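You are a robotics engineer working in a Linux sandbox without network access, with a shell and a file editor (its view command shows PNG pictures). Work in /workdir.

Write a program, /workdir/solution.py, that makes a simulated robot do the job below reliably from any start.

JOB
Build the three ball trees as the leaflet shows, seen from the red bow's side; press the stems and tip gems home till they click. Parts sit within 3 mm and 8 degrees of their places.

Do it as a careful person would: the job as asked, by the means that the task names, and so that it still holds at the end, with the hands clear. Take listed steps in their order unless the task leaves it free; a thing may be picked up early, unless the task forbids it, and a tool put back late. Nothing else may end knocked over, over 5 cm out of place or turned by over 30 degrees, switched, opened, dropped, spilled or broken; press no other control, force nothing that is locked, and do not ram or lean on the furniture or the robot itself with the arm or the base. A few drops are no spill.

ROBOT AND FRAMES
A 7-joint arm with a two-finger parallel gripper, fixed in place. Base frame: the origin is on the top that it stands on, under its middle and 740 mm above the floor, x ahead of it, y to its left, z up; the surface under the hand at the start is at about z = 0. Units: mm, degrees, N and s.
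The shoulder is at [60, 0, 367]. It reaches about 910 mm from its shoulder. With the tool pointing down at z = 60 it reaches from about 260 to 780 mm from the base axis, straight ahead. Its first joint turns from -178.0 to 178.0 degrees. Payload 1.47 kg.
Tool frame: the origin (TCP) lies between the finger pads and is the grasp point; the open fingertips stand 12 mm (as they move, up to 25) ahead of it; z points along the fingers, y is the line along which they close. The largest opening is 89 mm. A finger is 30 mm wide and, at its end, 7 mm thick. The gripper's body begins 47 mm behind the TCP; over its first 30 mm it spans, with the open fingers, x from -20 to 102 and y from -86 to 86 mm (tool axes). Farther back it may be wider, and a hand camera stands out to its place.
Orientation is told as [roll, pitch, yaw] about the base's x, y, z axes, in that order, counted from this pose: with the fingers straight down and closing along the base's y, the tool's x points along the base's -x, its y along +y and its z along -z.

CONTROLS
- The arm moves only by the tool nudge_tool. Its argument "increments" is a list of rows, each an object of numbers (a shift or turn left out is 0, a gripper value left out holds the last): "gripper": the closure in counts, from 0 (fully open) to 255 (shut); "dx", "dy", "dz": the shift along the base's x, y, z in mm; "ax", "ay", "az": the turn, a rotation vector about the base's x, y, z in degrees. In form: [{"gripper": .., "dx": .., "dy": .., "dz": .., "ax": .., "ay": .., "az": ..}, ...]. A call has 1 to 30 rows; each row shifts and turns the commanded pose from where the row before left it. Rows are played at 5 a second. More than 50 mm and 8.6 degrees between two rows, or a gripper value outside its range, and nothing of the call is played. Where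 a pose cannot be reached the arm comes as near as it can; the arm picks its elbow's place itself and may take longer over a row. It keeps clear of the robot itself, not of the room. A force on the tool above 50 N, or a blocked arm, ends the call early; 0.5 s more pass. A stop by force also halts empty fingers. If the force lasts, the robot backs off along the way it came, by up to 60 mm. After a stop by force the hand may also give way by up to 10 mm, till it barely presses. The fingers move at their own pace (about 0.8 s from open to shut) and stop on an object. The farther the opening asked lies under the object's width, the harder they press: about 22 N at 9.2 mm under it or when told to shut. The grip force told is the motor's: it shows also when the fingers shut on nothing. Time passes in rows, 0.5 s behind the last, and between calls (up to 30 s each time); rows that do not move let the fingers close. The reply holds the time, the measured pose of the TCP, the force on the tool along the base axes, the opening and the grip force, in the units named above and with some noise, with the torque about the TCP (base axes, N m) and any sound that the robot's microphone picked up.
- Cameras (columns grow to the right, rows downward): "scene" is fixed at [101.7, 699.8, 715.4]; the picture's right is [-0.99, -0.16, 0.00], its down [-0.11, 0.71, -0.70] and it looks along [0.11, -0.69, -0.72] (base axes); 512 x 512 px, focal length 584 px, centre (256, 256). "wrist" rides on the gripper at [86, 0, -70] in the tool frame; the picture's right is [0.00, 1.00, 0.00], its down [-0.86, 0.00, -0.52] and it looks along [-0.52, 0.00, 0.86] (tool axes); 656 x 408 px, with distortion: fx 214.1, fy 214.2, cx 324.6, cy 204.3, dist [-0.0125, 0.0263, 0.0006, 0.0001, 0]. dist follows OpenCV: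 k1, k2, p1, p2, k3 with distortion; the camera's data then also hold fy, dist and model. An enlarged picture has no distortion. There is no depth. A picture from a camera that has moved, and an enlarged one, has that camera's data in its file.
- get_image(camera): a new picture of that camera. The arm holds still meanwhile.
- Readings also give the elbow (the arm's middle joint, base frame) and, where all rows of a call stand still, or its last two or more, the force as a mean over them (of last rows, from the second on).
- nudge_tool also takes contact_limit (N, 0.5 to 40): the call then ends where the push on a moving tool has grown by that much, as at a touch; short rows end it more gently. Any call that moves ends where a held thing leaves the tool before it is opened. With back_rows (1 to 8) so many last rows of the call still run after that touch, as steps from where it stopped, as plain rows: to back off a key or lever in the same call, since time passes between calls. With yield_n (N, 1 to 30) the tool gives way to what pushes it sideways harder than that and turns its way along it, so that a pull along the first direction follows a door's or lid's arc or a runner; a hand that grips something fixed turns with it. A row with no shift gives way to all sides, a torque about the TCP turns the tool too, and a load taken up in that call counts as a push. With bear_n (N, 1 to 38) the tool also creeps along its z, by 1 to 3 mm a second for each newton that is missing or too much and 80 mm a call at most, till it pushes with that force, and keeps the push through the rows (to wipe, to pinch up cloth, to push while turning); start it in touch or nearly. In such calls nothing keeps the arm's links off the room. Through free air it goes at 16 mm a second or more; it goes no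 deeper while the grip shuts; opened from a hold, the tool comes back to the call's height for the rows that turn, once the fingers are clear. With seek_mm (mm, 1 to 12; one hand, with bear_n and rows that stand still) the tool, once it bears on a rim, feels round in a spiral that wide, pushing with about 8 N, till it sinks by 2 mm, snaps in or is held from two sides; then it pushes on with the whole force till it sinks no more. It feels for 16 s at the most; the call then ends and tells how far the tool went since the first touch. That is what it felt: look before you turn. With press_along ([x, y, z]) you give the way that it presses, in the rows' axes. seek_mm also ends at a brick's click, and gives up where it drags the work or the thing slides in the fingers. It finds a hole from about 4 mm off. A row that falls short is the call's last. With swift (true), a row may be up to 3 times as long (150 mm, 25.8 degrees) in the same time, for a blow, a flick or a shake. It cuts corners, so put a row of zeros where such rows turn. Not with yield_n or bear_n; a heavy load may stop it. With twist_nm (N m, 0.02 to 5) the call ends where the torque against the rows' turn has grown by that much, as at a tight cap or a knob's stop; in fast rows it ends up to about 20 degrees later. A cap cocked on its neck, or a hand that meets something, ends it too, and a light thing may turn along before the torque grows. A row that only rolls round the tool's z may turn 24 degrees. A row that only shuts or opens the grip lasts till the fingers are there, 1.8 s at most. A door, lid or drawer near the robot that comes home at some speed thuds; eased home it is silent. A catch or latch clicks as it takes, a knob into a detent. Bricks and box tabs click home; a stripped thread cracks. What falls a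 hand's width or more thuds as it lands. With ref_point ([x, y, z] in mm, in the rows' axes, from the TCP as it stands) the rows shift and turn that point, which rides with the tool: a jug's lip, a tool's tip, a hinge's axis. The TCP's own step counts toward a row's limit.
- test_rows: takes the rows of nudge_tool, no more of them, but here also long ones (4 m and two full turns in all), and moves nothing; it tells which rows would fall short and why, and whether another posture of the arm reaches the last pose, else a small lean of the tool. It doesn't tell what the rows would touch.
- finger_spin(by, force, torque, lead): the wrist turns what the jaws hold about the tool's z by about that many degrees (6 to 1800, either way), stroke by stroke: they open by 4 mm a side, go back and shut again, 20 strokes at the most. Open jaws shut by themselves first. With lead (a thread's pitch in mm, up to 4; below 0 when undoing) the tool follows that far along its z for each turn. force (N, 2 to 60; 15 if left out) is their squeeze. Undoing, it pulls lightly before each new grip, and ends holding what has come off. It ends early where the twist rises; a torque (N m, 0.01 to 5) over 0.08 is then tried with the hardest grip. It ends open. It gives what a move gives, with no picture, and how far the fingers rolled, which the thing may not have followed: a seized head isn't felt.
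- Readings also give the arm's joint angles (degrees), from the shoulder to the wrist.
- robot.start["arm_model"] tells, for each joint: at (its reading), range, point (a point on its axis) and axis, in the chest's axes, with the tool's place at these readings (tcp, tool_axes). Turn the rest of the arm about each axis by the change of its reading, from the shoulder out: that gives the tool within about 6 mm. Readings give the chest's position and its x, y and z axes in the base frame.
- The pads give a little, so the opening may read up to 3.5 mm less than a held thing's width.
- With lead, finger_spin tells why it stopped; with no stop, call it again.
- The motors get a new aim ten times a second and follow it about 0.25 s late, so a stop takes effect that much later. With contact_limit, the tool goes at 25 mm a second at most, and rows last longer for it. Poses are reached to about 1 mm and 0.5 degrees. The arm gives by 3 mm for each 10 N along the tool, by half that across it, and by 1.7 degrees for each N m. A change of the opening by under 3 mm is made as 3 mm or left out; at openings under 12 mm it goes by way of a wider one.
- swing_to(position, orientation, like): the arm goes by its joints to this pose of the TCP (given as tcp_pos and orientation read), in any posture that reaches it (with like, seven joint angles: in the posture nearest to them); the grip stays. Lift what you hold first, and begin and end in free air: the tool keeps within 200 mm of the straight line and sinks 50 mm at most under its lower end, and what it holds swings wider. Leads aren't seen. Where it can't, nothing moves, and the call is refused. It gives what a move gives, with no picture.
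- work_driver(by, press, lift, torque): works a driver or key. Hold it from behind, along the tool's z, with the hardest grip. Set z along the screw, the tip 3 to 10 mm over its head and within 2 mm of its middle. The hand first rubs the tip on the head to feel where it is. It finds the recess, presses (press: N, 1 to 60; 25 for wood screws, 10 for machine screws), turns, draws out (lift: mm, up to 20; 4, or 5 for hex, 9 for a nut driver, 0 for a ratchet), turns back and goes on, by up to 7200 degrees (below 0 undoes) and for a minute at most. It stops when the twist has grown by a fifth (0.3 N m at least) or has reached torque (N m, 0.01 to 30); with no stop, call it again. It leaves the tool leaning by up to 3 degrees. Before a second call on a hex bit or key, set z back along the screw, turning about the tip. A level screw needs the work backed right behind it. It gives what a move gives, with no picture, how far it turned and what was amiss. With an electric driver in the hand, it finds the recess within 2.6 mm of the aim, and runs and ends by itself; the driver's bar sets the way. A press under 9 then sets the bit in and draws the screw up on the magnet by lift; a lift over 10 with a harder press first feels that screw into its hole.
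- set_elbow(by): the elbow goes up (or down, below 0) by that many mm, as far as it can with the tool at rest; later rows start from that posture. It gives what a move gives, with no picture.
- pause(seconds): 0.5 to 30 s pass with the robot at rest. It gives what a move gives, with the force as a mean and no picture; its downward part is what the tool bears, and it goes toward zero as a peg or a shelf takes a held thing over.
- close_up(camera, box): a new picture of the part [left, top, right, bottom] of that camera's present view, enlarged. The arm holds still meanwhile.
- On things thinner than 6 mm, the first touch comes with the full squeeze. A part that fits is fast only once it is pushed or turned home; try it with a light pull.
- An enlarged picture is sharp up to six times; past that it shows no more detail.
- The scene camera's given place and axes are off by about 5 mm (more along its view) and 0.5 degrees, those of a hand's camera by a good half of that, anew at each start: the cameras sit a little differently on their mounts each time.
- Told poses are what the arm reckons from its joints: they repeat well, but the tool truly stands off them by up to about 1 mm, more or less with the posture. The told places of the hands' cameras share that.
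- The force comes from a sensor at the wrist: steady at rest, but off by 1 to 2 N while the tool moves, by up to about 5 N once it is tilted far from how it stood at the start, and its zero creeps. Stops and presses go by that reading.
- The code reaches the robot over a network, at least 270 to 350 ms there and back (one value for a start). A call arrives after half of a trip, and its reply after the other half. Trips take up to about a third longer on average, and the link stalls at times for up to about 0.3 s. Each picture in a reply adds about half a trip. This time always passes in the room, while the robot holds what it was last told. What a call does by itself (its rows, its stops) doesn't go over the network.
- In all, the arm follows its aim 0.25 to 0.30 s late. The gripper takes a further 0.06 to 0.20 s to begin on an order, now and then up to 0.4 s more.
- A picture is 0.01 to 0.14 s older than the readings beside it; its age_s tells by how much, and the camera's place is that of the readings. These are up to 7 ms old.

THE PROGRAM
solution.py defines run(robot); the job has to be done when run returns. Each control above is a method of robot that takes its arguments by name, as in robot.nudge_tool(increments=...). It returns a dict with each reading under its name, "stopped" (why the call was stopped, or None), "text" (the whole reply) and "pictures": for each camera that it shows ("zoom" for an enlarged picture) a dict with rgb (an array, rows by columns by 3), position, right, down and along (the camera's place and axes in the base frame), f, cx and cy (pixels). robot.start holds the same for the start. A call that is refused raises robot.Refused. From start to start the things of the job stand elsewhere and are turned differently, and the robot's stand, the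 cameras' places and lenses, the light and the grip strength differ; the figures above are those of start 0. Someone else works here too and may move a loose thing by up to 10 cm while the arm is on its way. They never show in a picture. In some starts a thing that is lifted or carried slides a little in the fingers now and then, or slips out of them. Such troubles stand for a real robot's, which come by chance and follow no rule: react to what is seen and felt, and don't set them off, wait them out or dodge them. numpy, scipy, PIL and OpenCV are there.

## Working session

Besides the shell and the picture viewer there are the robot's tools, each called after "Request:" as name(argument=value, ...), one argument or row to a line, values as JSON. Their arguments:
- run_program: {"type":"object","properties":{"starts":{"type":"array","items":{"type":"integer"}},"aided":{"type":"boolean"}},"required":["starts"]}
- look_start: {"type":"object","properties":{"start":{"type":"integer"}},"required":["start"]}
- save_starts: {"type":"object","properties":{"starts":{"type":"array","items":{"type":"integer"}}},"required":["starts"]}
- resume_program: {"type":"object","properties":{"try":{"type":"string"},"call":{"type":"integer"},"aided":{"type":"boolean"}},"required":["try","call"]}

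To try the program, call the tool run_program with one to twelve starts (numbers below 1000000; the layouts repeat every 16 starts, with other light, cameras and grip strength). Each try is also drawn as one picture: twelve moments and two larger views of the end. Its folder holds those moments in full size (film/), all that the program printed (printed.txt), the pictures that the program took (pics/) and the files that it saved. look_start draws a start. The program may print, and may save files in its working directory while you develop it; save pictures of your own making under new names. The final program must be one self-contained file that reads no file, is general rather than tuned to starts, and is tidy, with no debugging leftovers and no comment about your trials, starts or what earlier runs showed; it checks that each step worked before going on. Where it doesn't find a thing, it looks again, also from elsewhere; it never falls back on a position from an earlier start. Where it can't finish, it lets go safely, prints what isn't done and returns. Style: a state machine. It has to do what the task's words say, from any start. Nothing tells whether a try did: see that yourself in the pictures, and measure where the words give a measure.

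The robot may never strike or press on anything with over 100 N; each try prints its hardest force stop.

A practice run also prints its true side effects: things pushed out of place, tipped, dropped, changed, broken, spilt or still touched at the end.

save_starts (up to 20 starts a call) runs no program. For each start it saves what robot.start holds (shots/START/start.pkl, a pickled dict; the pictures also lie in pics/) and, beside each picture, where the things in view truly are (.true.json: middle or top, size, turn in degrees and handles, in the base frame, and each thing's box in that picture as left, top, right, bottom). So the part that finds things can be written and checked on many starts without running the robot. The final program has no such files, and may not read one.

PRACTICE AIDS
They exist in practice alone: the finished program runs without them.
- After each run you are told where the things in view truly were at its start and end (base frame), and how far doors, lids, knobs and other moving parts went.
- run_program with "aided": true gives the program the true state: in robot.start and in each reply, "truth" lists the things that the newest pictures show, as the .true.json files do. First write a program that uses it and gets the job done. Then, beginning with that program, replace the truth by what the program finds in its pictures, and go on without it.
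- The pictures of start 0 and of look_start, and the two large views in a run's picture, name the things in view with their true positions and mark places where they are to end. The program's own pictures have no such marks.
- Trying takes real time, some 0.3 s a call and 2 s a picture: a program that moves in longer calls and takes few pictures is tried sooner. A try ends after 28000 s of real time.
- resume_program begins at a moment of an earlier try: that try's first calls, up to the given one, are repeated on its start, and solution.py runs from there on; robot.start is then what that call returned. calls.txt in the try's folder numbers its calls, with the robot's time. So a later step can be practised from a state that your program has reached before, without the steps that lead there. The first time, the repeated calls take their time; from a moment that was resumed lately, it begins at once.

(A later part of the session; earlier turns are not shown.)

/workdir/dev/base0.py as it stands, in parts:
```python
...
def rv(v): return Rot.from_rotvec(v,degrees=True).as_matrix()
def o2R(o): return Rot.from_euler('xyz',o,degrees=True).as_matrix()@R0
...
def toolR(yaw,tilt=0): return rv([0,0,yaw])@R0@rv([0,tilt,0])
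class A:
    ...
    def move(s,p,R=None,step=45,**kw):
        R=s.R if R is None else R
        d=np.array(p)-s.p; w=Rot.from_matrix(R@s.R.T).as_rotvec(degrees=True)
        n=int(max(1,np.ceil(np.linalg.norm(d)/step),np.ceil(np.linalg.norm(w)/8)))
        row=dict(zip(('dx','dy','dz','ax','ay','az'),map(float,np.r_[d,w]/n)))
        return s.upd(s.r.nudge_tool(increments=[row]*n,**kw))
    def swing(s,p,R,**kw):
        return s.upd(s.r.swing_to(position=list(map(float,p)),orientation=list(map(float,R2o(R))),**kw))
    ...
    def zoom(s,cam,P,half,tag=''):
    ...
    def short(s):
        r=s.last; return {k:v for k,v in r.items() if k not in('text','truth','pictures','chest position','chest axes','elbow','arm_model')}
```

```bash
cd /workdir; ls runs/004_start10; python3 - <<'E'
import cv2,numpy as np,pickle
L=pickle.load(open('runs/004_start10/log.pkl','rb'))
def proj(z,P):
    v=(np.array(P)-z['position'])@np.array([z['right'],z['down'],z['along']]).T
    return z['f']*v[...,:2]/v[...,2:]+[z['cx'],z['cy']]
out=[]
for i in (0,1,2,3,5,7):
    z=L[i]; im=np.ascontiguousarray(z['rgb'][:,:,::-1]); 
    im=cv2.convertScaleAbs(im,alpha=1.5,beta=20)
    ax=0 if z['tag']=='side' else 1
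    st=20 if i not in(0,2) else 50
    for a in range(-200,201,st):
        for b in range(-300,41,st):
            t=np.zeros(3); t[ax]=a; t[2]=b
            u=proj(z,z['p']+z['R']@t); cv2.circle(im,tuple(int(x) for x in u),2 if (a or b) else 4,(0,0,255) if a and b else (0,255,0),-1)
    out.append(im)
cv2.imwrite('dev/a.png',np.vstack([np.hstack(out[:3]),np.hstack(out[3:])]))
E
```

```text
calls.txt
film
film.png
log.pkl
pics
printed.txt
solution.py
```

View /workdir/dev/a.png

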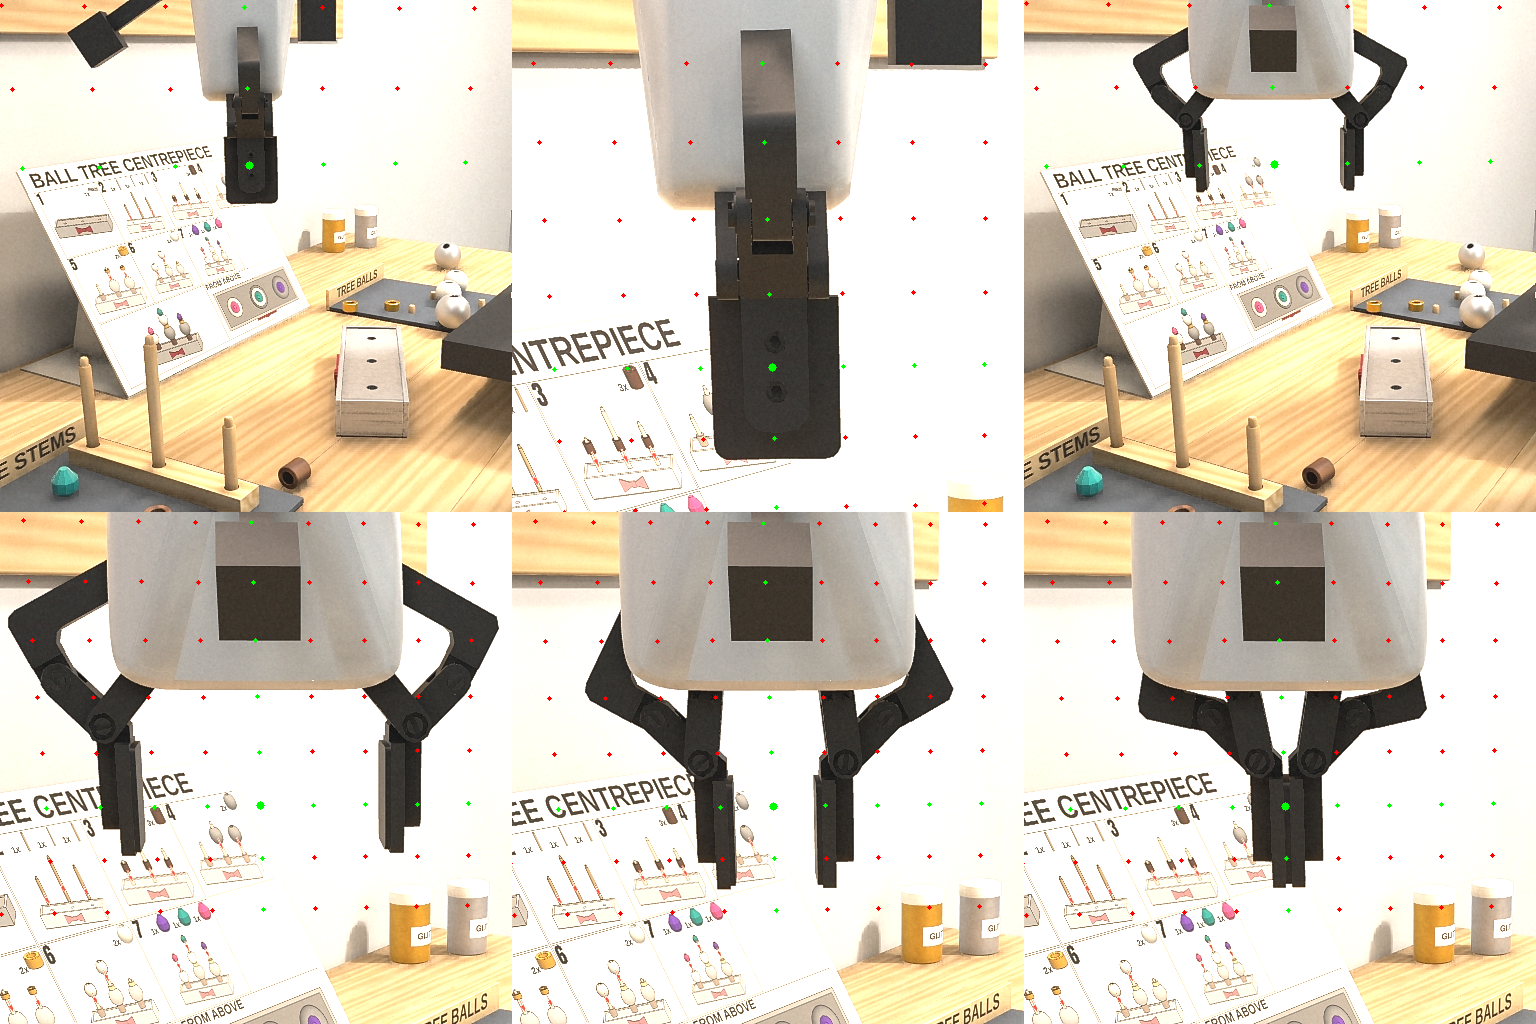

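```bash
cd /workdir
cat dev/base0.py > solution.py; cat >> solution.py <<'E'
def look(a,P,yaw,dist,tilt):
    R=toolR(yaw,tilt)
    cam=np.array([86,0,-70.]); al=np.array([-.52,0,.856])
    al=rv([0,8,0])@al
    p=np.array(P)-R@(cam+al*dist)
    a.swing(p,R)
def run(robot):
    a=A(robot)
    for P,h in (([233,485,85],25),([318,485,150],25),([233,485,30],40),([161,552,13],25),([211,411,12],25),([49,457,12],25),([247,175,30],70),([238,-91,32],45),([351,-120,15],40),([384,542,21],25)):
        a.zoom('scene',P,h,'s')
    a.move(a.p+[0,0,30])
    for P,h,yaw,dist,tilt in (([161,552,13],22,-100,190,20),([161,552,13],22,-100,230,-5),([49,457,12],22,-100,190,20),([211,411,12],22,-60,260,20),([247,175,42],25,-150,190,20),([247,175,42],100,-150,290,20),([238,-91,32],35,160,200,20),([351,-120,15],22,160,190,20),([284,-193,27],30,160,200,20),([379,-435,26],35,130,200,20),([297,-261,27],130,140,300,20)):
        look(a,P,yaw,dist,tilt); print(a.short())
        a.zoom('wrist',P,h,'w')
    pickle.dump(a.log,open('log.pkl','wb'))
E
python3 - <<'E'
import sys; sys.path.insert(0,'/workdir/dev')
from base0 import *
for t in (-20,20):
    R=toolR(0,t); print(t,R[:,2],R@[86,0,-70], R@[-.52,0,.856])
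E
```

```text
-20 [ 0.34202014  0.         -0.93969262] [-104.75497542    0.           36.36475113] [ 0.78140941  0.         -0.62652641]
20 [-0.34202014  0.         -0.93969262] [-56.87215535   0.          95.19221578] [ 0.19587092  0.         -0.98222736]
```

Request:
run_program(
  starts=[10],
)

```text
start 10: the program crashed; ended at 27 s after 24 calls; force stops 0; side effects: none; picture: runs/005_start10/film.png
truly, at the start (base frame, mm): tree plinth middle [247.0, 175.0, 23.0], turned 116.0 degrees; trunk sleeve middle [49.0, 457.0, 12.0], turned -69.0 degrees; drilled white ball middle [284.0, -193.0, 27.0], turned 87.0 degrees; trunk sleeve middle [260.0, 556.0, 20.0], turned -21.0 degrees; drilled silver ball middle [238.0, -91.0, 32.0], turned 82.0 degrees; spacer bead middle [351.0, -120.0, 15.0], turned -170.0 degrees; drilled white ball middle [297.0, -261.0, 27.0], turned 13.0 degrees; trunk sleeve middle [211.0, 411.0, 12.0], turned -4.0 degrees; drilled silver ball middle [379.0, -435.0, 26.0], turned 103.0 degrees; spacer bead middle [409.0, -86.0, 15.0], turned 42.0 degrees; short stem middle [233.0, 485.0, 53.0], turned -90.0 degrees; tip gem middle [161.0, 552.0, 13.0], turned -10.0 degrees; tall stem middle [318.0, 485.0, 84.0], turned -90.0 degrees; tip gem middle [384.0, 542.0, 21.0], turned -23.0 degrees; medium stem middle [403.0, 485.0, 65.0], turned -90.0 degrees; tip gem middle [256.0, 626.0, 21.0], turned -65.0 degrees
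truly, at the end (base frame, mm): tree plinth middle [247.0, 175.0, 23.0], turned 116.0 degrees; trunk sleeve middle [49.0, 457.0, 12.0], turned -69.0 degrees; drilled white ball middle [284.0, -193.0, 27.0], turned 87.0 degrees; trunk sleeve middle [260.0, 556.0, 20.0], turned -21.0 degrees; drilled silver ball middle [238.0, -91.0, 32.0], turned 82.0 degrees; spacer bead middle [351.0, -120.0, 15.0], turned -170.0 degrees; drilled white ball middle [297.0, -261.0, 27.0], turned 13.0 degrees; trunk sleeve middle [211.0, 411.0, 12.0], turned -4.0 degrees; drilled silver ball middle [379.0, -435.0, 26.0], turned 102.0 degrees; spacer bead middle [409.0, -86.0, 15.0], turned 42.0 degrees; short stem middle [233.0, 485.0, 53.0], turned -90.0 degrees; tip gem middle [161.0, 552.0, 13.0], turned -10.0 degrees; tall stem middle [318.0, 485.0, 84.0], turned -90.0 degrees; tip gem middle [384.0, 542.0, 21.0], turned -23.0 degrees; medium stem middle [403.0, 485.0, 65.0], turned -90.0 degrees; tip gem middle [256.0, 626.0, 21.0], turned -65.0 degrees
: 9.2, 'tcp_pos': [152.9, 506.2, 107.5], 'orientation': [0.0, 20.0, -99.9], 'force': [-0.1, 0.0, 0.0], 'wrist_torque': [0.01, 0.0, 0.0], 'opening': 88.8, 'gripper_force': 0.0, 'joint angles': [107.1, 28.3, -20.5, 129.9, 59.5, 7.0, -47.8]}
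{'stopped': None, 'clock': 11.9, 'tcp_pos': [163.8, 569.5, 153.7], 'orientation': [-0.1, -5.0, -99.8], 'force': [-0.1, 0.2, 0.2], 'wrist_torque': [-0.02, -0.02, 0.02], 'opening': 88.8, 'gripper_force': 0.1, 'joint angles': [95.2, 37.8, -18.9, 94.6, 14.1, 55.1, -9.4]}
{'stopped': None, 'clock': 14.8, 'tcp_pos': [41.3, 410.9, 107.1], 'orientation': [0.1, 20.2, -100.1], 'force': [-0.5, 0.2, 0.3], 'wrist_torque': [-0.05, -0.05, -0.02], 'opening': 88.8, 'gripper_force': 0.1, 'joint angles': [116.8, 15.4, -18.1, 155.7, 13.2, -9.5, 6.8]}
{'stopped': None, 'clock': 18.5, 'tcp_pos': [231.9, 374.4, 177.5], 'orientation': [0.0, 20.1, -59.9], 'force': [-0.4, 0.1, -0.1], 'wrist_torque': [-0.01, -0.05, -0.01], 'opening': 88.8, 'gripper_force': 0.1, 'joint angles': [65.1, 0.8, -3.8, 146.9, 40.0, 27.3, -93.9]}
{'stopped': None, 'clock': 22.5, 'tcp_pos': [207.0, 152.0, 137.0], 'orientation': [0.0, 20.0, -150.0], 'force': [0.0, 0.0, 0.1], 'wrist_torque': [0.0, 0.0, 0.01], 'opening': 88.8, 'gripper_force': 0.1, 'joint angles': [36.3, -15.2, 38.1, 170.1, 148.4, -8.8, -104.7]}
{'stopped': None, 'clock': 25.4, 'tcp_pos': [212.2, 154.6, 236.8], 'orientation': [0.0, 19.8, -150.2], 'force': [0.2, 0.3, 0.0], 'wrist_torque': [-0.04, 0.03, 0.0], 'opening': 88.8, 'gripper_force': 0.1, 'joint angles': [92.9, -34.5, -18.1, 163.6, 141.7, -41.9, -105.8]}
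Traceback (most recent call last):
  File "solution.py", line 48, in run
    look(a,P,yaw,dist,tilt); print(a.short())
    ~~~~^^^^^^^^^^^^^^^^^^^
  File "solution.py", line 41, in look
    a.swing(p,R)
    ~~~~~~~^^^^^
  File "solution.py", line 21, in swing
    return s.upd(s.r.swing_to(position=list(map(float,p)),orientation=list(map(float,R2o(R))),**kw))
                 ~~~~~~~~~~~~^^^^^^^^^^^^^^^^^^^^^^^^^^^^^^^^^^^^^^^^^^^^^^^^^^^^^^^^^^^^^^^^^^^^^^
Refused: it found no way there; nothing moved
```

```bash
cd /workdir; ls runs/005_start10/pics | grep png | tr '\n' ' '; python3 - <<'E'
import cv2,numpy as np,glob
f=sorted(glob.glob('runs/005_start10/pics/*zoom.png'))
I=[cv2.imread(x) for x in f]
S=[cv2.resize(i,(384,384),interpolation=cv2.INTER_AREA) for i in I[:10]]
cv2.imwrite('dev/a.png',np.vstack([np.hstack(S[:5]),np.hstack(S[5:])]))
cv2.imwrite('dev/b.png',np.vstack([np.hstack(I[10:13]),np.hstack(I[13:16])]))
E
```

```text
000_scene.png 000_wrist.png 001_zoom.png 002_zoom.png 003_zoom.png 004_zoom.png 005_zoom.png 006_zoom.png 007_zoom.png 008_zoom.png 009_zoom.png 010_zoom.png 014_zoom.png 017_zoom.png 019_zoom.png 022_zoom.png 024_zoom.png 027_zoom.png 
```

View /workdir/dev/a.png

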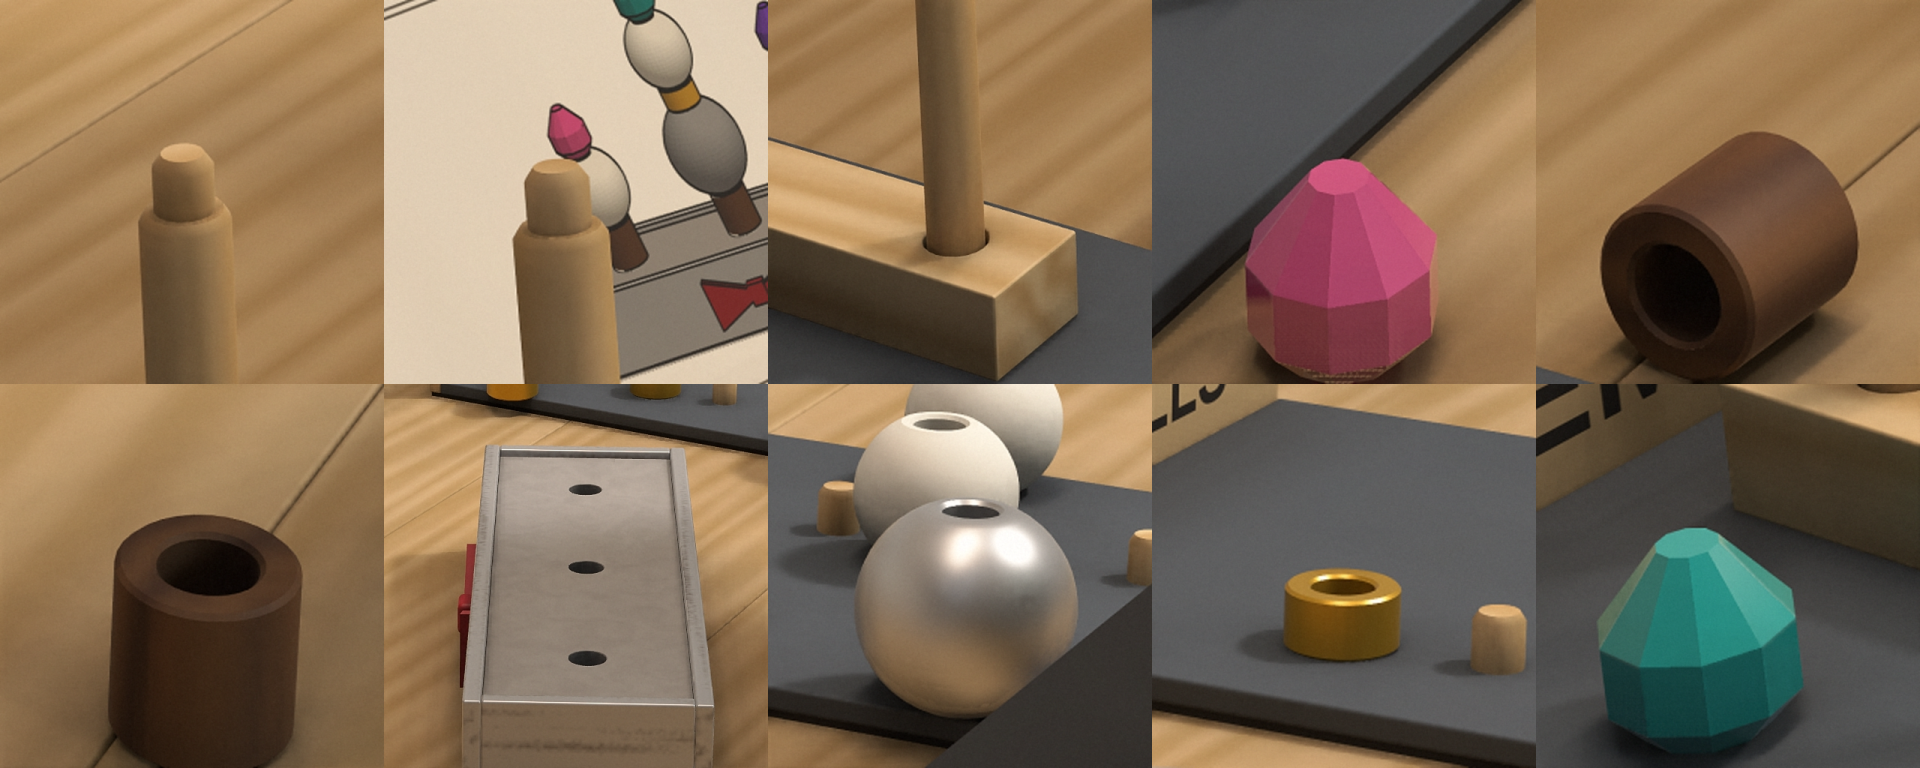

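View /workdir/dev/b.png

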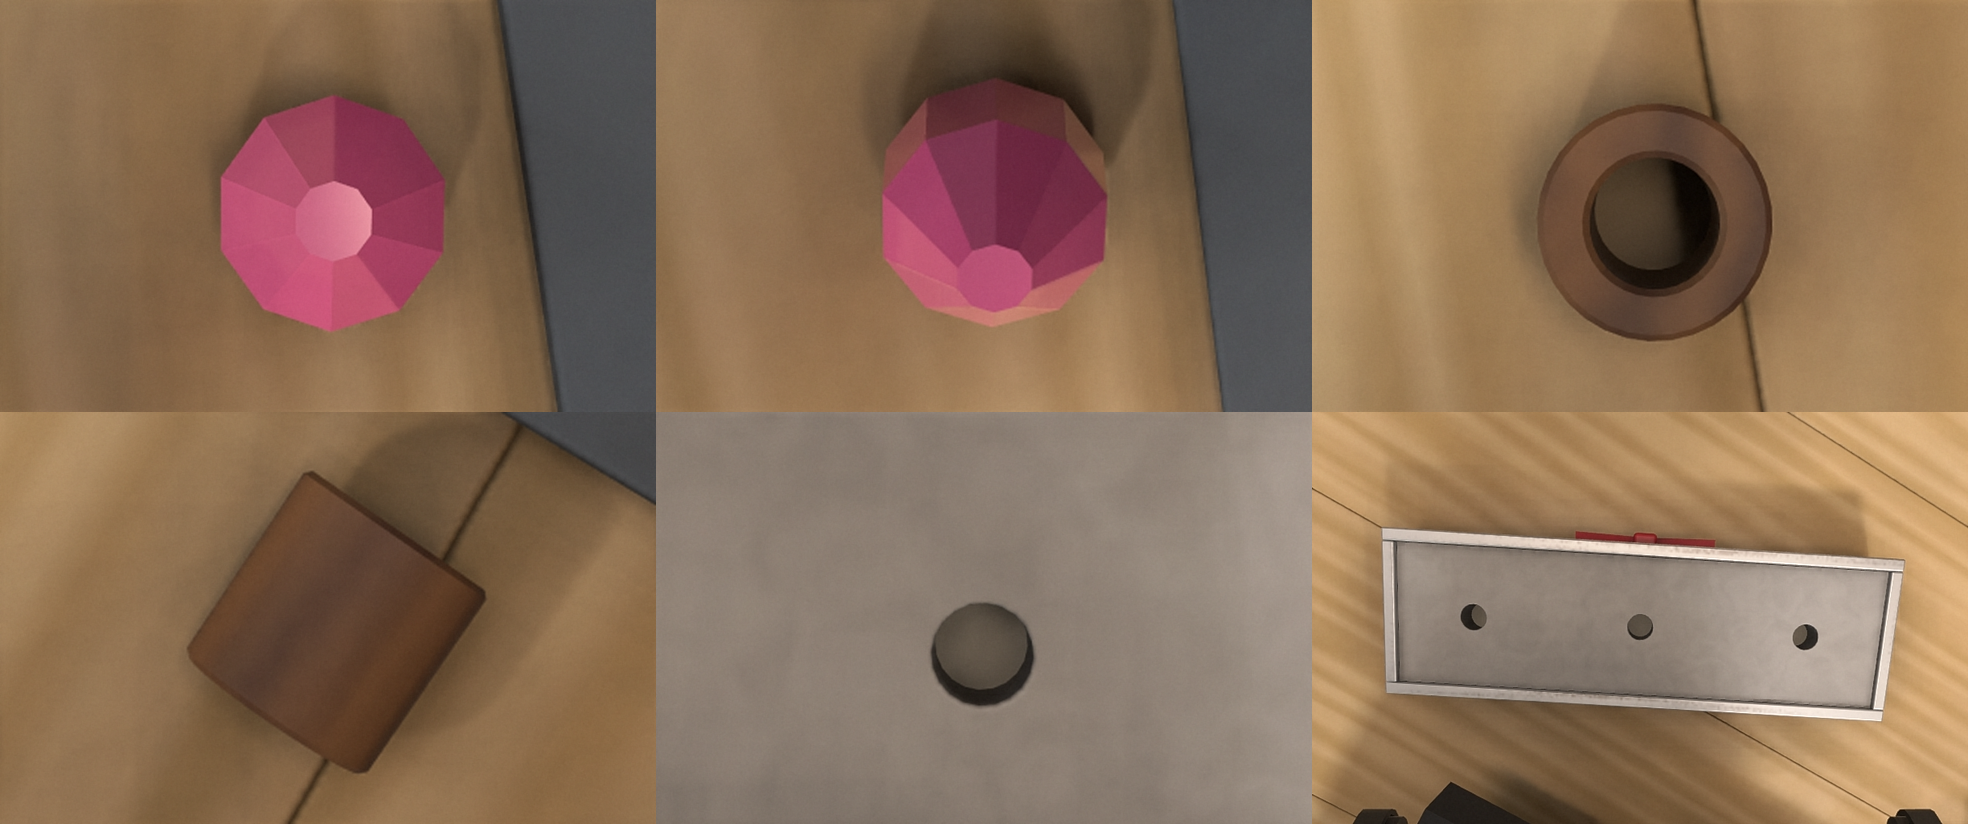

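```bash
cd /workdir
python3 - <<'E'
import sys; sys.path.insert(0,'/workdir/dev')
from base0 import *
np.set_printoptions(precision=2,suppress=True,linewidth=150)
for s in (0,1,5,11):
    d=pickle.load(open(f'shots/{s}/start.pkl','rb')); m=d['arm_model']
    P=np.array(m['point']);Ax=np.array(m['axis']);tcp=np.array(m['tcp']);T=np.array(m['tool_axes']).T
    for i in range(7):
        R=rv(-Ax[i]/np.linalg.norm(Ax[i])*m['at'][i]); o=P[i].copy()
        P[i+1:]=(P[i+1:]-o)@R.T+o; Ax[i+1:]=Ax[i+1:]@R.T; tcp=R@(tcp-o)+o; T=R@T
    print(s,d['chest position'],m['range'] if s==0 else ''); print(np.c_[P,Ax],tcp,T.ravel())
    w=d['pictures']['wrist']; R=o2R(d['orientation']); print(R.T@(w['position']-d['tcp_pos']),(np.array([w['right'],w['down'],w['along']])@R).ravel(),w['f'],w['cx'],w['cy'],w['dist'])
def ray(s,u,v):
    z=pickle.load(open(f'shots/{s}/start.pkl','rb'))['pictures']['scene']
    return z['position'],z['along']+z['right']*(u/1.5-256)/z['f']+z['down']*(v/1.5-256)/z['f']
def hit(s,u,v,zz):
    o,d=ray(s,u,v); return o+d*(zz-o[2])/d[2]
print('plate',hit(0,464,244,100),hit(0,427,478,100),hit(0,737,511,100),hit(0,702,266,100),'pole',hit(0,693,468,105))
print('plate',hit(4,439,445,100),hit(4,628,535,100),hit(4,546,262,100),'pole',hit(4,619,500,105))
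print('plate15',hit(15,1322-768,1022-768,100),hit(15,1425-768,1218-768,100),hit(15,1500-768,995-768,100))
print('wall',hit(1,0,460,0),hit(1,1190-768,85,0),hit(2,0,1255-768,0),hit(2,490,912-768,0),hit(2,650,948-768,0),hit(8,0,505,0),hit(8,400,120,0))
print('leaflet',hit(0,107,449,0),hit(0,238,220,0),hit(0,97,30,265),hit(5,1031-768,417,0),hit(5,1235-768,280,0),hit(5,1170-768,100,265),hit(5,940-768,226,265))
for zz in (400,450,500,550,600):
  print('shelf',zz,hit(2,0,885-768,zz),hit(2,200,815-768,zz),hit(10,0,808-768,zz),hit(10,330,812-768,zz),hit(1,0,215,zz),hit(1,1035-768,0,zz))
E
```

```text
0 [-0.0, -0.0, 367.0] [[-175.0, 175.0], [-116.0, 118.0], [-175.0, 175.0], [-3.0, 181.0], [-175.0, 175.0], [-95.0, 178.0], [-175.0, 175.0]]
[[ 60.     0.     0.     0.     0.     1.  ]
 [ 60.     0.     0.     0.     1.     0.  ]
 [ 60.08   0.06 293.04   0.    -0.     1.  ]
 [112.53   0.06 292.97   0.     1.     0.  ]
 [ 34.97   0.02 635.44   0.    -0.     1.  ]
 [ 34.97   0.02 635.44   0.     1.     0.  ]
 [-41.01  -0.01 732.47   0.    -0.     1.  ]] [-40.94   0.02 882.27] [-1. -0.  0.  0. -1. -0.  0. -0.  1.]
[ 85.28   0.12 -71.35] [ 0.    1.   -0.   -0.86  0.   -0.52 -0.52  0.    0.86] 214.1 324.6 204.3 [-0.01  0.03  0.    0.    0.  ]
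1 [-0.0, 0.2, 367.0] 
[[ 60.     0.     0.     0.     0.     1.  ]
 [ 60.     0.     0.    -0.     1.     0.  ]
 [ 60.05  -0.02 293.02   0.    -0.     1.  ]
 [112.58   0.01 293.05  -0.     1.     0.  ]
 [ 35.12   0.   635.57   0.    -0.     1.  ]
 [ 35.12   0.   635.57  -0.     1.     0.  ]
 [-40.83  -0.05 732.58  -0.    -0.     1.  ]] [-40.8   -0.08 882.38] [-1.  0. -0. -0. -1. -0. -0. -0.  1.]
[ 86.8    0.65 -70.9 ] [-0.    1.   -0.   -0.86 -0.   -0.52 -0.52 -0.    0.86] 214.1 324.6 204.3 [-0.01  0.03  0.    0.    0.  ]
5 [0.0, -0.0, 367.0] 
[[ 60.     0.     0.     0.     0.     1.  ]
 [ 60.     0.     0.    -0.     1.     0.  ]
 [ 60.02   0.01 293.08  -0.    -0.     1.  ]
 [112.48  -0.04 293.    -0.     1.     0.  ]
 [ 34.89   0.   635.44  -0.    -0.     1.  ]
 [ 34.89   0.   635.44  -0.     1.     0.  ]
 [-41.14  -0.   732.42  -0.    -0.     1.  ]] [-41.16  -0.04 882.22] [-1.  0. -0. -0. -1. -0. -0. -0.  1.]
[ 86.8    0.05 -70.9 ] [-0.    1.    0.   -0.86 -0.   -0.52 -0.52 -0.    0.86] 214.1 324.6 204.3 [-0.01  0.03  0.    0.    0.  ]
11 [-0.0, -0.2, 366.9] 
[[ 60.     0.     0.     0.     0.     1.  ]
 [ 60.     0.     0.     0.     1.     0.  ]
 [ 60.01  -0.01 293.05   0.     0.     1.  ]
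 [112.55  -0.04 293.05   0.     1.     0.  ]
 [ 35.07   0.02 635.52   0.    -0.     1.  ]
 [ 35.07   0.02 635.52   0.     1.     0.  ]
 [-40.92   0.04 732.58   0.    -0.     1.  ]] [-40.82   0.06 882.38] [-1. -0.  0.  0. -1. -0.  0. -0.  1.]
[ 85.43   0.05 -71.05] [ 0.    1.    0.   -0.86  0.   -0.52 -0.52  0.    0.86] 214.1 324.6 204.3 [-0.01  0.03  0.    0.    0.  ]
plate [ 139.91 -133.49  100.  ] [140.01 215.33 100.  ] [-127.71  209.13  100.  ] [-129.69 -134.63  100.  ] pole [-92.83 170.89 105.  ]
plate [144.06 220.41 100.  ] [-120.93  210.46  100.  ] [ 142.43 -128.04  100.  ] pole [-93.43 175.03 105.  ]
plate15 [ 118.72 -144.18  100.  ] [130.06 212.13 100.  ] [-166.08 -139.29  100.  ]
wall [749.57 477.99   0.  ] [ 654.37 -593.76    0.  ] [664.79 584.55   0.  ] [ 665.85 -644.19    0.  ] [ 313.52 -690.84    0.  ] [632.83 585.62   0.  ] [ 630.13 -586.86    0.  ]
leaflet [487.36 151.29   0.  ] [ 463.07 -274.73    0.  ] [ 599.44 -261.47  265.  ] [441.17 327.49   0.  ] [499.52 -94.63   0.  ] [647.95 -70.33 265.  ] [581.96 354.01 265.  ]
shelf 400 [727.85 393.01 400.  ] [713.69 104.18 400.  ] [-1130.66  1831.06   400.  ] [-1391.97  2984.37   400.  ] [707.81 339.85 400.  ] [ 691.06 -182.1   400.  ]
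shelf 450 [609.32 453.3  450.  ] [597.17 205.5  450.  ] [ 4213.02 -2668.15   450.  ] [ 5403.41 -7922.11   450.  ] [657.43 368.85 450.  ] [ 641.72 -120.9   450.  ]
shelf 500 [490.79 513.6  500.  ] [480.65 306.82 500.  ] [ 9556.7  -7167.36   500.  ] [ 12198.79 -18828.59    500.  ] [607.05 397.86 500.  ] [592.37 -59.69 500.  ]
shelf 550 [372.26 573.9  550.  ] [364.14 408.15 550.  ] [ 14900.38 -11666.56    550.  ] [ 18994.16 -29735.07    550.  ] [556.68 426.86 550.  ] [543.03   1.51 550.  ]
shelf 600 [253.73 634.2  600.  ] [247.62 509.47 600.  ] [ 20244.07 -16165.77    600.  ] [ 25789.54 -40641.55    600.  ] [506.3  455.87 600.  ] [493.69  62.71 600.  ]
```

```bash
cd /workdir
mkdir -p src; cat > src/10_geom.py <<'E'
# --------------------------------------------------------------------------
# Geometry
# --------------------------------------------------------------------------

UP = np.array([0.0, 0.0, 1.0])
TOOL_DOWN = np.diag([-1.0, 1.0, -1.0])


def vec(*values):
    return np.array(values, float)


def unit(v):
    return v / np.maximum(np.linalg.norm(v, axis=-1, keepdims=True), 1e-9)


def turn(rotation_vector):
    """The rotation matrix of a rotation vector in degrees."""
    return Rotation.from_rotvec(rotation_vector, degrees=True).as_matrix()


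def turn_vector(matrix):
    return Rotation.from_matrix(matrix).as_rotvec(degrees=True)


def about_z(angle):
    return turn([0, 0, angle])


def heading(v):
    return math.degrees(math.atan2(v[1], v[0]))


def angle_between(a, b):
    return math.degrees(math.acos(np.clip(unit(a) @ unit(b), -1, 1)))


def turn_onto(a, b):
    """The shortest rotation that takes direction a to direction b."""
    axis = np.cross(a, b)
    if np.linalg.norm(axis) < 1e-6:
        axis = np.cross(a, vec(0.6, 0.48, 0.64))
    return turn(unit(axis) * angle_between(a, b))


def tool_axes(bearing, lean=0.0):
    """Fingers down, the camera's side toward `bearing`; `lean` raises that side."""
    return about_z(bearing + 180) @ TOOL_DOWN @ turn([0, lean, 0])


class Pose:
    """A place p with axes R (as columns)."""

    def __init__(self, p, R=None):
        self.p = np.array(p, float)
        self.R = np.eye(3) if R is None else np.array(R, float)

    def __matmul__(self, other):
        return Pose(self.at(other.p), self.R @ other.R)

    @property
    def axis(self):
        return self.R[:, 2]

    def at(self, points):
        return np.asarray(points, float) @ self.R.T + self.p

    def local(self, points):
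        return (np.asarray(points, float) - self.p) @ self.R

    def inverse(self):
        return Pose(-self.p @ self.R, self.R.T)

    def shifted(self, by):
        return Pose(self.p + by, self.R)

    def raised(self, by):
        return self.shifted(UP * by)

    def toward(self, other, share):
        swing = turn(turn_vector(other.R @ self.R.T) * share)
        return Pose(self.p + (other.p - self.p) * share, swing @ self.R)

    def gap(self, other):
        """Distance and angle to another pose."""
        return (np.linalg.norm(other.p - self.p),
                np.linalg.norm(turn_vector(other.R @ self.R.T)))


class Block:
    """An obstacle: a box with half sizes `half`, grown all round by `radius`."""

    def __init__(self, pose, half=(0, 0, 0), radius=0.0):
        self.pose, self.half, self.radius = pose, np.array(half, float), radius

    def distance(self, points):
        over = np.abs(self.pose.local(points)) - self.half
        outside = np.linalg.norm(np.maximum(over, 0), axis=-1)
        return outside + np.minimum(over.max(axis=-1), 0) - self.radius


def box_in(pose, low, high, radius=0.0):
    low, high = np.array(low, float), np.array(high, float)
    return Block(pose @ Pose((low + high) / 2), (high - low) / 2, radius)


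def clearance(spheres, blocks):
    """The least gap between spheres (..., n, 4) and any of the blocks."""
    gaps = [(b.distance(spheres[..., :3]) - spheres[..., 3]).min(axis=-1) for b in blocks]
    return np.min(gaps, axis=0)


def placed(spheres, pose):
    return np.c_[pose.at(spheres[:, :3]), spheres[:, 3]]


E
cat > src/20_robot.py <<'E'
# --------------------------------------------------------------------------
# The robot's body
# --------------------------------------------------------------------------

WIDEST = 88.8
PALM = 47.0
TABLE = box_in(Pose([0, 0, 0]), (-3000, -3000, -100), (3000, 3000, 0))
STAND = [box_in(Pose([0, 0, 0]), (-135, -140, 62), (143, 220, 101)),
         box_in(Pose([0, 0, 0]), (-40, -10, 0), (40, 90, 62), 70),
         box_in(Pose([-93, 172, 0]), (0, 0, 100), (0, 0, 1200), 40)]
COLUMN = box_in(Pose([60, 0, 0]), (0, 0, 100), (0, 0, 367), 65)


def finger_reach(opening):
    """How far the fingertips stand ahead of the TCP at this opening."""
    return 25 - 0.88 * (55 - math.sqrt(55 ** 2 - (opening / 2 - 7) ** 2))


def finger_spheres(opening):
    tip, inner = finger_reach(opening), opening / 2
    one = [(x, inner + 3.5, tip - back, 3.5)
           for x in (-12, -4, 4, 12) for back in (3, 11, 19, 28, 37)]
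    one += [(x, inner + 8, tip - back, 5.5) for x in (-4, 4) for back in (15, 25, 35)]
    one += [(0, inner + 13, tip - 46, 12), (0, 42 + 0.36 * opening, -42 - 0.25 * opening, 12),
            (0, 27 + 0.45 * opening, -32 - 0.15 * opening, 11)]
    one = np.array(one)
    return np.vstack([one, one * (1, -1, 1, 1)])


def hand_spheres(opening):
    """The gripper and its camera, as spheres in the tool frame."""
    body = [(x, y, -58, 12) for x in (-13, 13) for y in (-41, -20, 0, 20, 41)]
    body += [(0, y, z, 34) for y in (-20, 20) for z in (-85, -120)]
    body += [(97, 0, -81, 22), (75, 0, -100, 10), (55, 0, -115, 10)]
    body += [(-48, y, z, 17) for y in (-12, 12) for z in (-92, -115, -138)]
    return np.vstack([finger_spheres(opening), body])


class Chain:
    """The arm's kinematics, for many postures at a time."""

    LIMB_RADII = np.array([62, 62, 58, 52, 52, 55, 50, 50, 45.0])

    def __init__(self, start):
        model = start['arm_model']
        self.at = np.array(model['at'])
        self.low, self.high = np.array(model['range']).T
        self.points = np.array(model['point'] + [model['tcp']]) + start['chest position']
        self.axes = unit(np.array(model['axis']))
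        self.tool = Rotation.from_matrix(np.array(model['tool_axes']).T).as_matrix()
        self.shoulder = self.points[0]

    def forward(self, q):
        """Joint points with the TCP last (n, 8, 3), joint axes, and the tool's axes."""
        R = np.broadcast_to(np.eye(3), (len(q), 3, 3))
        points, axes = [np.broadcast_to(self.points[0], (len(q), 3))], []
        for i, axis in enumerate(self.axes):
            axes.append(R @ axis)
            R = R @ turn(np.outer(q[:, i] - self.at[i], axis))
            points.append(points[-1] + R @ (self.points[i + 1] - self.points[i]))
        return np.stack(points, 1), np.stack(axes, 1), R @ self.tool

    def spheres(self, q, hand):
        """The arm's limbs and the given hand spheres in these postures."""
        points, axes, R = self.forward(q)
        shoulder, elbow, wrist, flange, tcp = (points[:, i] for i in (0, 3, 5, 6, 7))
        forearm, along = axes[:, 4], R[:, :, 2]
        limbs = np.stack([(shoulder + elbow) / 2, elbow, wrist - 260 * forearm,
                          wrist - 170 * forearm, wrist - 80 * forearm, wrist,
                          flange - 100 * along, flange - 50 * along, flange], 1)
        centres = np.concatenate([limbs, hand[:, :3] @ R.transpose(0, 2, 1) + tcp[:, None]], 1)
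        radii = np.broadcast_to(np.r_[self.LIMB_RADII, hand[:, 3]], centres.shape[:2])
        return np.concatenate([centres, radii[..., None]], 2)

    def room(self, q):
        """Degrees left to the nearest end of a joint."""
        return np.minimum(q - self.low, self.high - q).min(axis=-1)

    def awkwardness(self, q):
        """Small for an elbow-up posture far from the joints' ends."""
        room = np.minimum(q - self.low, self.high - q)
        tight = (np.maximum(0, 1 - room / 30) ** 2).sum(axis=-1)
        return (3 * tight + (q[..., 2] / 70) ** 2 + (q[..., 4] / 130) ** 2
                + (q[..., 6] / 300) ** 2)

    def solve(self, poses, q, rounds=8, relax=False):
        """Postures near q that reach the poses, and which of them got there."""
        p, R = np.array([x.p for x in poses]), np.array([x.R for x in poses])
        q = np.array(q, float)
        for k in range(rounds + 1):
            points, axes, tool = self.forward(q)
            spin = Rotation.from_matrix(R @ tool.transpose(0, 2, 1)).as_rotvec()
            miss = np.c_[(p - points[:, 7]) / 300, spin]
            if k == rounds:
                return q, np.abs(miss).max(axis=1) < 0.003
            J = np.concatenate([np.cross(axes, points[:, 7:] - points[:, :7]) / 300, axes], 2)
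            Jt = J.transpose(0, 2, 1)
            inverse = J @ np.linalg.inv(Jt @ J + 0.002 * np.eye(6))
            step = np.degrees(inverse @ miss[..., None])[..., 0]
            if relax and k < rounds - 5:
                nudged = q[:, None] + 0.1 * np.eye(7)
                slope = (self.awkwardness(nudged) - self.awkwardness(q)[:, None]) / 0.1
                wish = np.clip(-500 * slope, -10, 10)[..., None]
                step += (wish - inverse @ (Jt @ wish))[..., 0]
            step /= np.maximum(1, np.abs(step).max(axis=1, keepdims=True) / 25)
            q = np.clip(q + step, self.low + 1, self.high - 1)

    def postures(self, poses):
        """Postures from several first guesses: (index of the pose, posture) pairs."""
        wrists = [(0, 60), (70, 60), (-70, 60), (150, 10), (-150, 10)]
        goals = [x for x in poses for _ in wrists]
        q = np.array([[heading(x.p - self.shoulder), 10, 0, 120, *wrist, 0]
                      for x in poses for wrist in wrists], float)
        left = self.forward(q)[2].transpose(0, 2, 1) @ np.array([x.R for x in goals])
        q[:, 6] = np.degrees(np.arctan2(left[:, 1, 0] - left[:, 0, 1],
                                        left[:, 0, 0] + left[:, 1, 1]))
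        q, reached = self.solve(goals, q, 28, relax=True)
        reached &= (self.room(q) > 4) & (q[:, 3] > 32)
        return np.repeat(np.arange(len(poses)), len(wrists))[reached], q[reached]

    def follow(self, q, start, end):
        """The postures along a straight move, or None where it leaves the reach."""
        distance, angle = start.gap(end)
        steps = 1 + int(max(distance / 25, angle / 8))
        path = [q]
        for k in range(1, steps + 1):
            moved, reached = self.solve([start.toward(end, k / steps)], [path[-1]], 4)
            if not reached[0] or self.room(moved[0]) < 3 or moved[0, 3] < 30 \
                    or np.abs(moved[0] - path[-1]).max() > 20:
                return None
            path.append(moved[0])
        return np.array(path)


E
cat > src/00_head.py <<'E'
"""Builds the three ball trees of the leaflet on their plinth."""

import itertools
import math

import cv2
import numpy as np
from scipy import ndimage
from scipy.optimize import least_squares
from scipy.spatial.transform import Rotation

E
cat > dev/lib.py <<'E'
import glob,pickle,json,time
exec(''.join(open(f).read() for f in sorted(glob.glob('/workdir/src/*.py'))))
np.set_printoptions(precision=2,suppress=True,linewidth=170)
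def start(s): return pickle.load(open(f'/workdir/shots/{s}/start.pkl','rb'))
def truth(s):
    T={}
    for c in ('scene','wrist'):
        for t in json.load(open(f'/workdir/shots/{s}/pics/000_{c}.true.json'))['things']: T[(t['name'],tuple(t['centre']))]=t
    return list(T.values())
E
cat > dev/t.py <<'E'
from lib import *
c=Chain(start(0))
for r in (150,180,200,220,260,400,690):
  for z in (30,130,220):
    poses=[Pose([60+r*.9,r*.436,z],tool_axes(26+b)) for b in range(0,360,30)]
    t=time.time(); i,q=c.postures(poses); a=c.awkwardness(q)
    print(r,z,round(time.time()-t,2),[round(float(a[i==k].min()),1) if (i==k).any() else None for k in range(12)], q[a.argmin()].round() if len(a) else '')
for lean in (45,60,75):
  for r in (300,400,500):
    poses=[Pose([60+r*.9,r*.436,30],tool_axes(26+b,lean)) for b in range(0,360,30)]
    i,q=c.postures(poses); ok=clearance(c.spheres(q,hand_spheres(24)),[TABLE])>0; i,q=i[ok],q[ok]; a=c.awkwardness(q)
    print(lean,r,[round(float(a[i==k].min()),1) if (i==k).any() else None for k in range(12)], q[a.argmin()].round() if len(a) else '')
E
cd dev; python3 t.py
```

```text
150 30 0.02 [2.1, 2.0, 1.9, 1.9, 1.9, 1.9, 1.9, 1.9, 1.9, 1.9, 1.9, 2.0] [ 66.  21. -17. 166. 135.   8.   9.]
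150 130 0.01 [3.1, 2.9, 2.9, 2.8, 2.9, 3.3, 3.7, 3.3, 2.9, 2.8, 2.9, 2.9] [ 98. -16. -58. 166. 148. -26. -46.]
150 220 0.01 [2.3, 2.5, 2.5, 2.5, 2.6, 2.6, 2.7, 2.6, 2.6, 2.5, 2.5, 2.5] [  88.  -38.  -41.  162.  150.  -52. -133.]
180 30 0.01 [1.6, 1.5, 1.5, 1.4, 1.4, 1.4, 1.5, 1.4, 1.4, 1.4, 1.4, 1.5] [ 60.  21. -13. 163. 125.   6.  17.]
180 130 0.01 [None, 3.1, None, None, None, None, None, None, None, None, None, 3.1] [ 125.  -43.  -79.  167.  113.  -47. -129.]
180 220 0.01 [2.2, 2.2, 3.1, 3.2, 3.2, 3.3, 3.4, 3.3, 3.2, 3.2, 3.1, 2.2] [  91.  -31.  -48.  156.  150.  -50. -138.]
200 30 0.01 [1.3, 1.2, 1.2, 1.1, 1.2, 1.2, 1.2, 1.2, 1.1, 1.1, 1.2, 1.2] [ 56.  21. -10. 161. 117.   4.  -6.]
200 130 0.01 [None, None, None, None, None, None, None, None, None, None, None, None] 
200 220 0.01 [2.1, 2.1, 2.1, 2.2, 2.3, 2.3, 3.1, 2.3, 2.3, 2.2, 2.1, 2.1] [ 26. -55.  -0. 176.  -0.  59.  -0.]
220 30 0.01 [1.0, 0.9, 0.9, 0.9, 0.9, 0.9, 1.0, 0.9, 0.9, 0.9, 0.9, 0.9] [ 49.  22.  -4. 159. 109.   1.   1.]
220 130 0.01 [None, None, None, None, None, None, None, None, None, None, None, None] 
220 220 0.01 [1.6, 1.6, 1.7, 1.7, 1.8, 1.9, 2.8, 1.9, 1.8, 1.7, 1.7, 1.6] [ 26. -47.  -0. 173.  -0.  54.  -0.]
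260 30 0.01 [0.8, 0.8, 0.8, 0.8, 0.9, 0.8, 1.0, 0.8, 0.9, 0.8, 0.8, 0.8] [ 43.  22.  -1. 158.  80.   0. 147.]
260 130 0.01 [1.4, 1.4, 1.4, 1.5, 1.5, 1.6, None, 1.6, 1.5, 1.5, 1.4, 1.4] [ 26. -14.  -0. 171.  -0.  22.  -0.]
260 220 0.01 [0.8, 0.8, 0.8, 0.9, 1.0, 1.0, 2.6, 1.0, 1.0, 0.9, 0.8, 0.8] [ 26. -34.  -0. 166.  -0.  48.  -0.]
400 30 0.01 [0.0, 0.0, 0.0, 0.1, 0.2, 0.2, 0.5, 0.2, 0.2, 0.1, 0.0, 0.0] [ 26.  28.  -0. 141.  -0.  10.  -0.]
400 130 0.01 [0.0, 0.0, 0.0, 0.1, 0.2, 0.3, 1.6, 0.3, 0.2, 0.1, 0.0, 0.0] [ 26.   9.  -0. 144.   0.  27.  -0.]
400 220 0.01 [0.0, 0.0, 0.0, 0.1, 0.2, 0.3, 3.1, 0.3, 0.2, 0.1, 0.0, 0.0] [ 26.  -4.  -0. 141.  -0.  43.  -0.]
690 30 0.01 [0.0, 0.0, 0.0, 0.1, 0.2, 0.3, None, 0.3, 0.2, 0.1, 0.0, 0.0] [26. 70. -0. 57.  0. 53. -0.]
690 130 0.01 [0.0, 0.0, 0.0, 0.1, 0.2, 0.3, None, 0.3, 0.2, 0.1, 0.0, 0.0] [26. 58. -0. 61.  0. 61. -0.]
690 220 0.01 [0.0, 0.0, 0.0, 0.1, 0.2, 0.3, None, 0.3, 0.2, 0.1, 0.0, 0.0] [26. 53. -0. 56.  0. 71. -0.]
45 300 [None, None, 0.5, 1.0, 0.6, 0.9, 2.0, 0.9, 0.6, 1.0, 0.5, None] [ 58.  53.  12. 144.  85. -54.  23.]
45 400 [0.3, 1.9, 0.5, 0.5, 0.4, 0.7, 2.3, 0.7, 0.4, 0.5, 0.5, 1.9] [ 26.  56.   0. 153.  -0. -74.  -0.]
45 500 [0.0, 0.4, 0.7, 0.4, 0.3, 0.6, None, 0.6, 0.3, 0.4, 0.7, 0.4] [ 26.  53.   0. 139.  -0. -57.  -0.]
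60 300 [None, None, 0.6, 1.1, 0.7, 0.9, 1.9, 0.9, 0.7, 1.1, 0.5, None] [ 66.  66.   9. 134.  94. -66.  24.]
60 400 [None, None, 0.5, 0.7, 0.4, 0.8, 2.5, 0.7, 0.4, 0.7, 0.5, None] [ 70.  61. -28.  99. -12.  73. 147.]
60 500 [0.7, 3.1, 0.5, 0.4, 0.3, None, None, None, 0.3, 0.4, 0.5, 3.2] [  -1.   73.   16.   66.   23.   90. -146.]
75 300 [None, None, None, None, None, None, None, None, None, None, None, None] 
75 400 [None, None, None, None, None, None, None, None, None, None, None, None] 
75 500 [None, None, None, None, None, None, None, None, None, None, None, None] 
```

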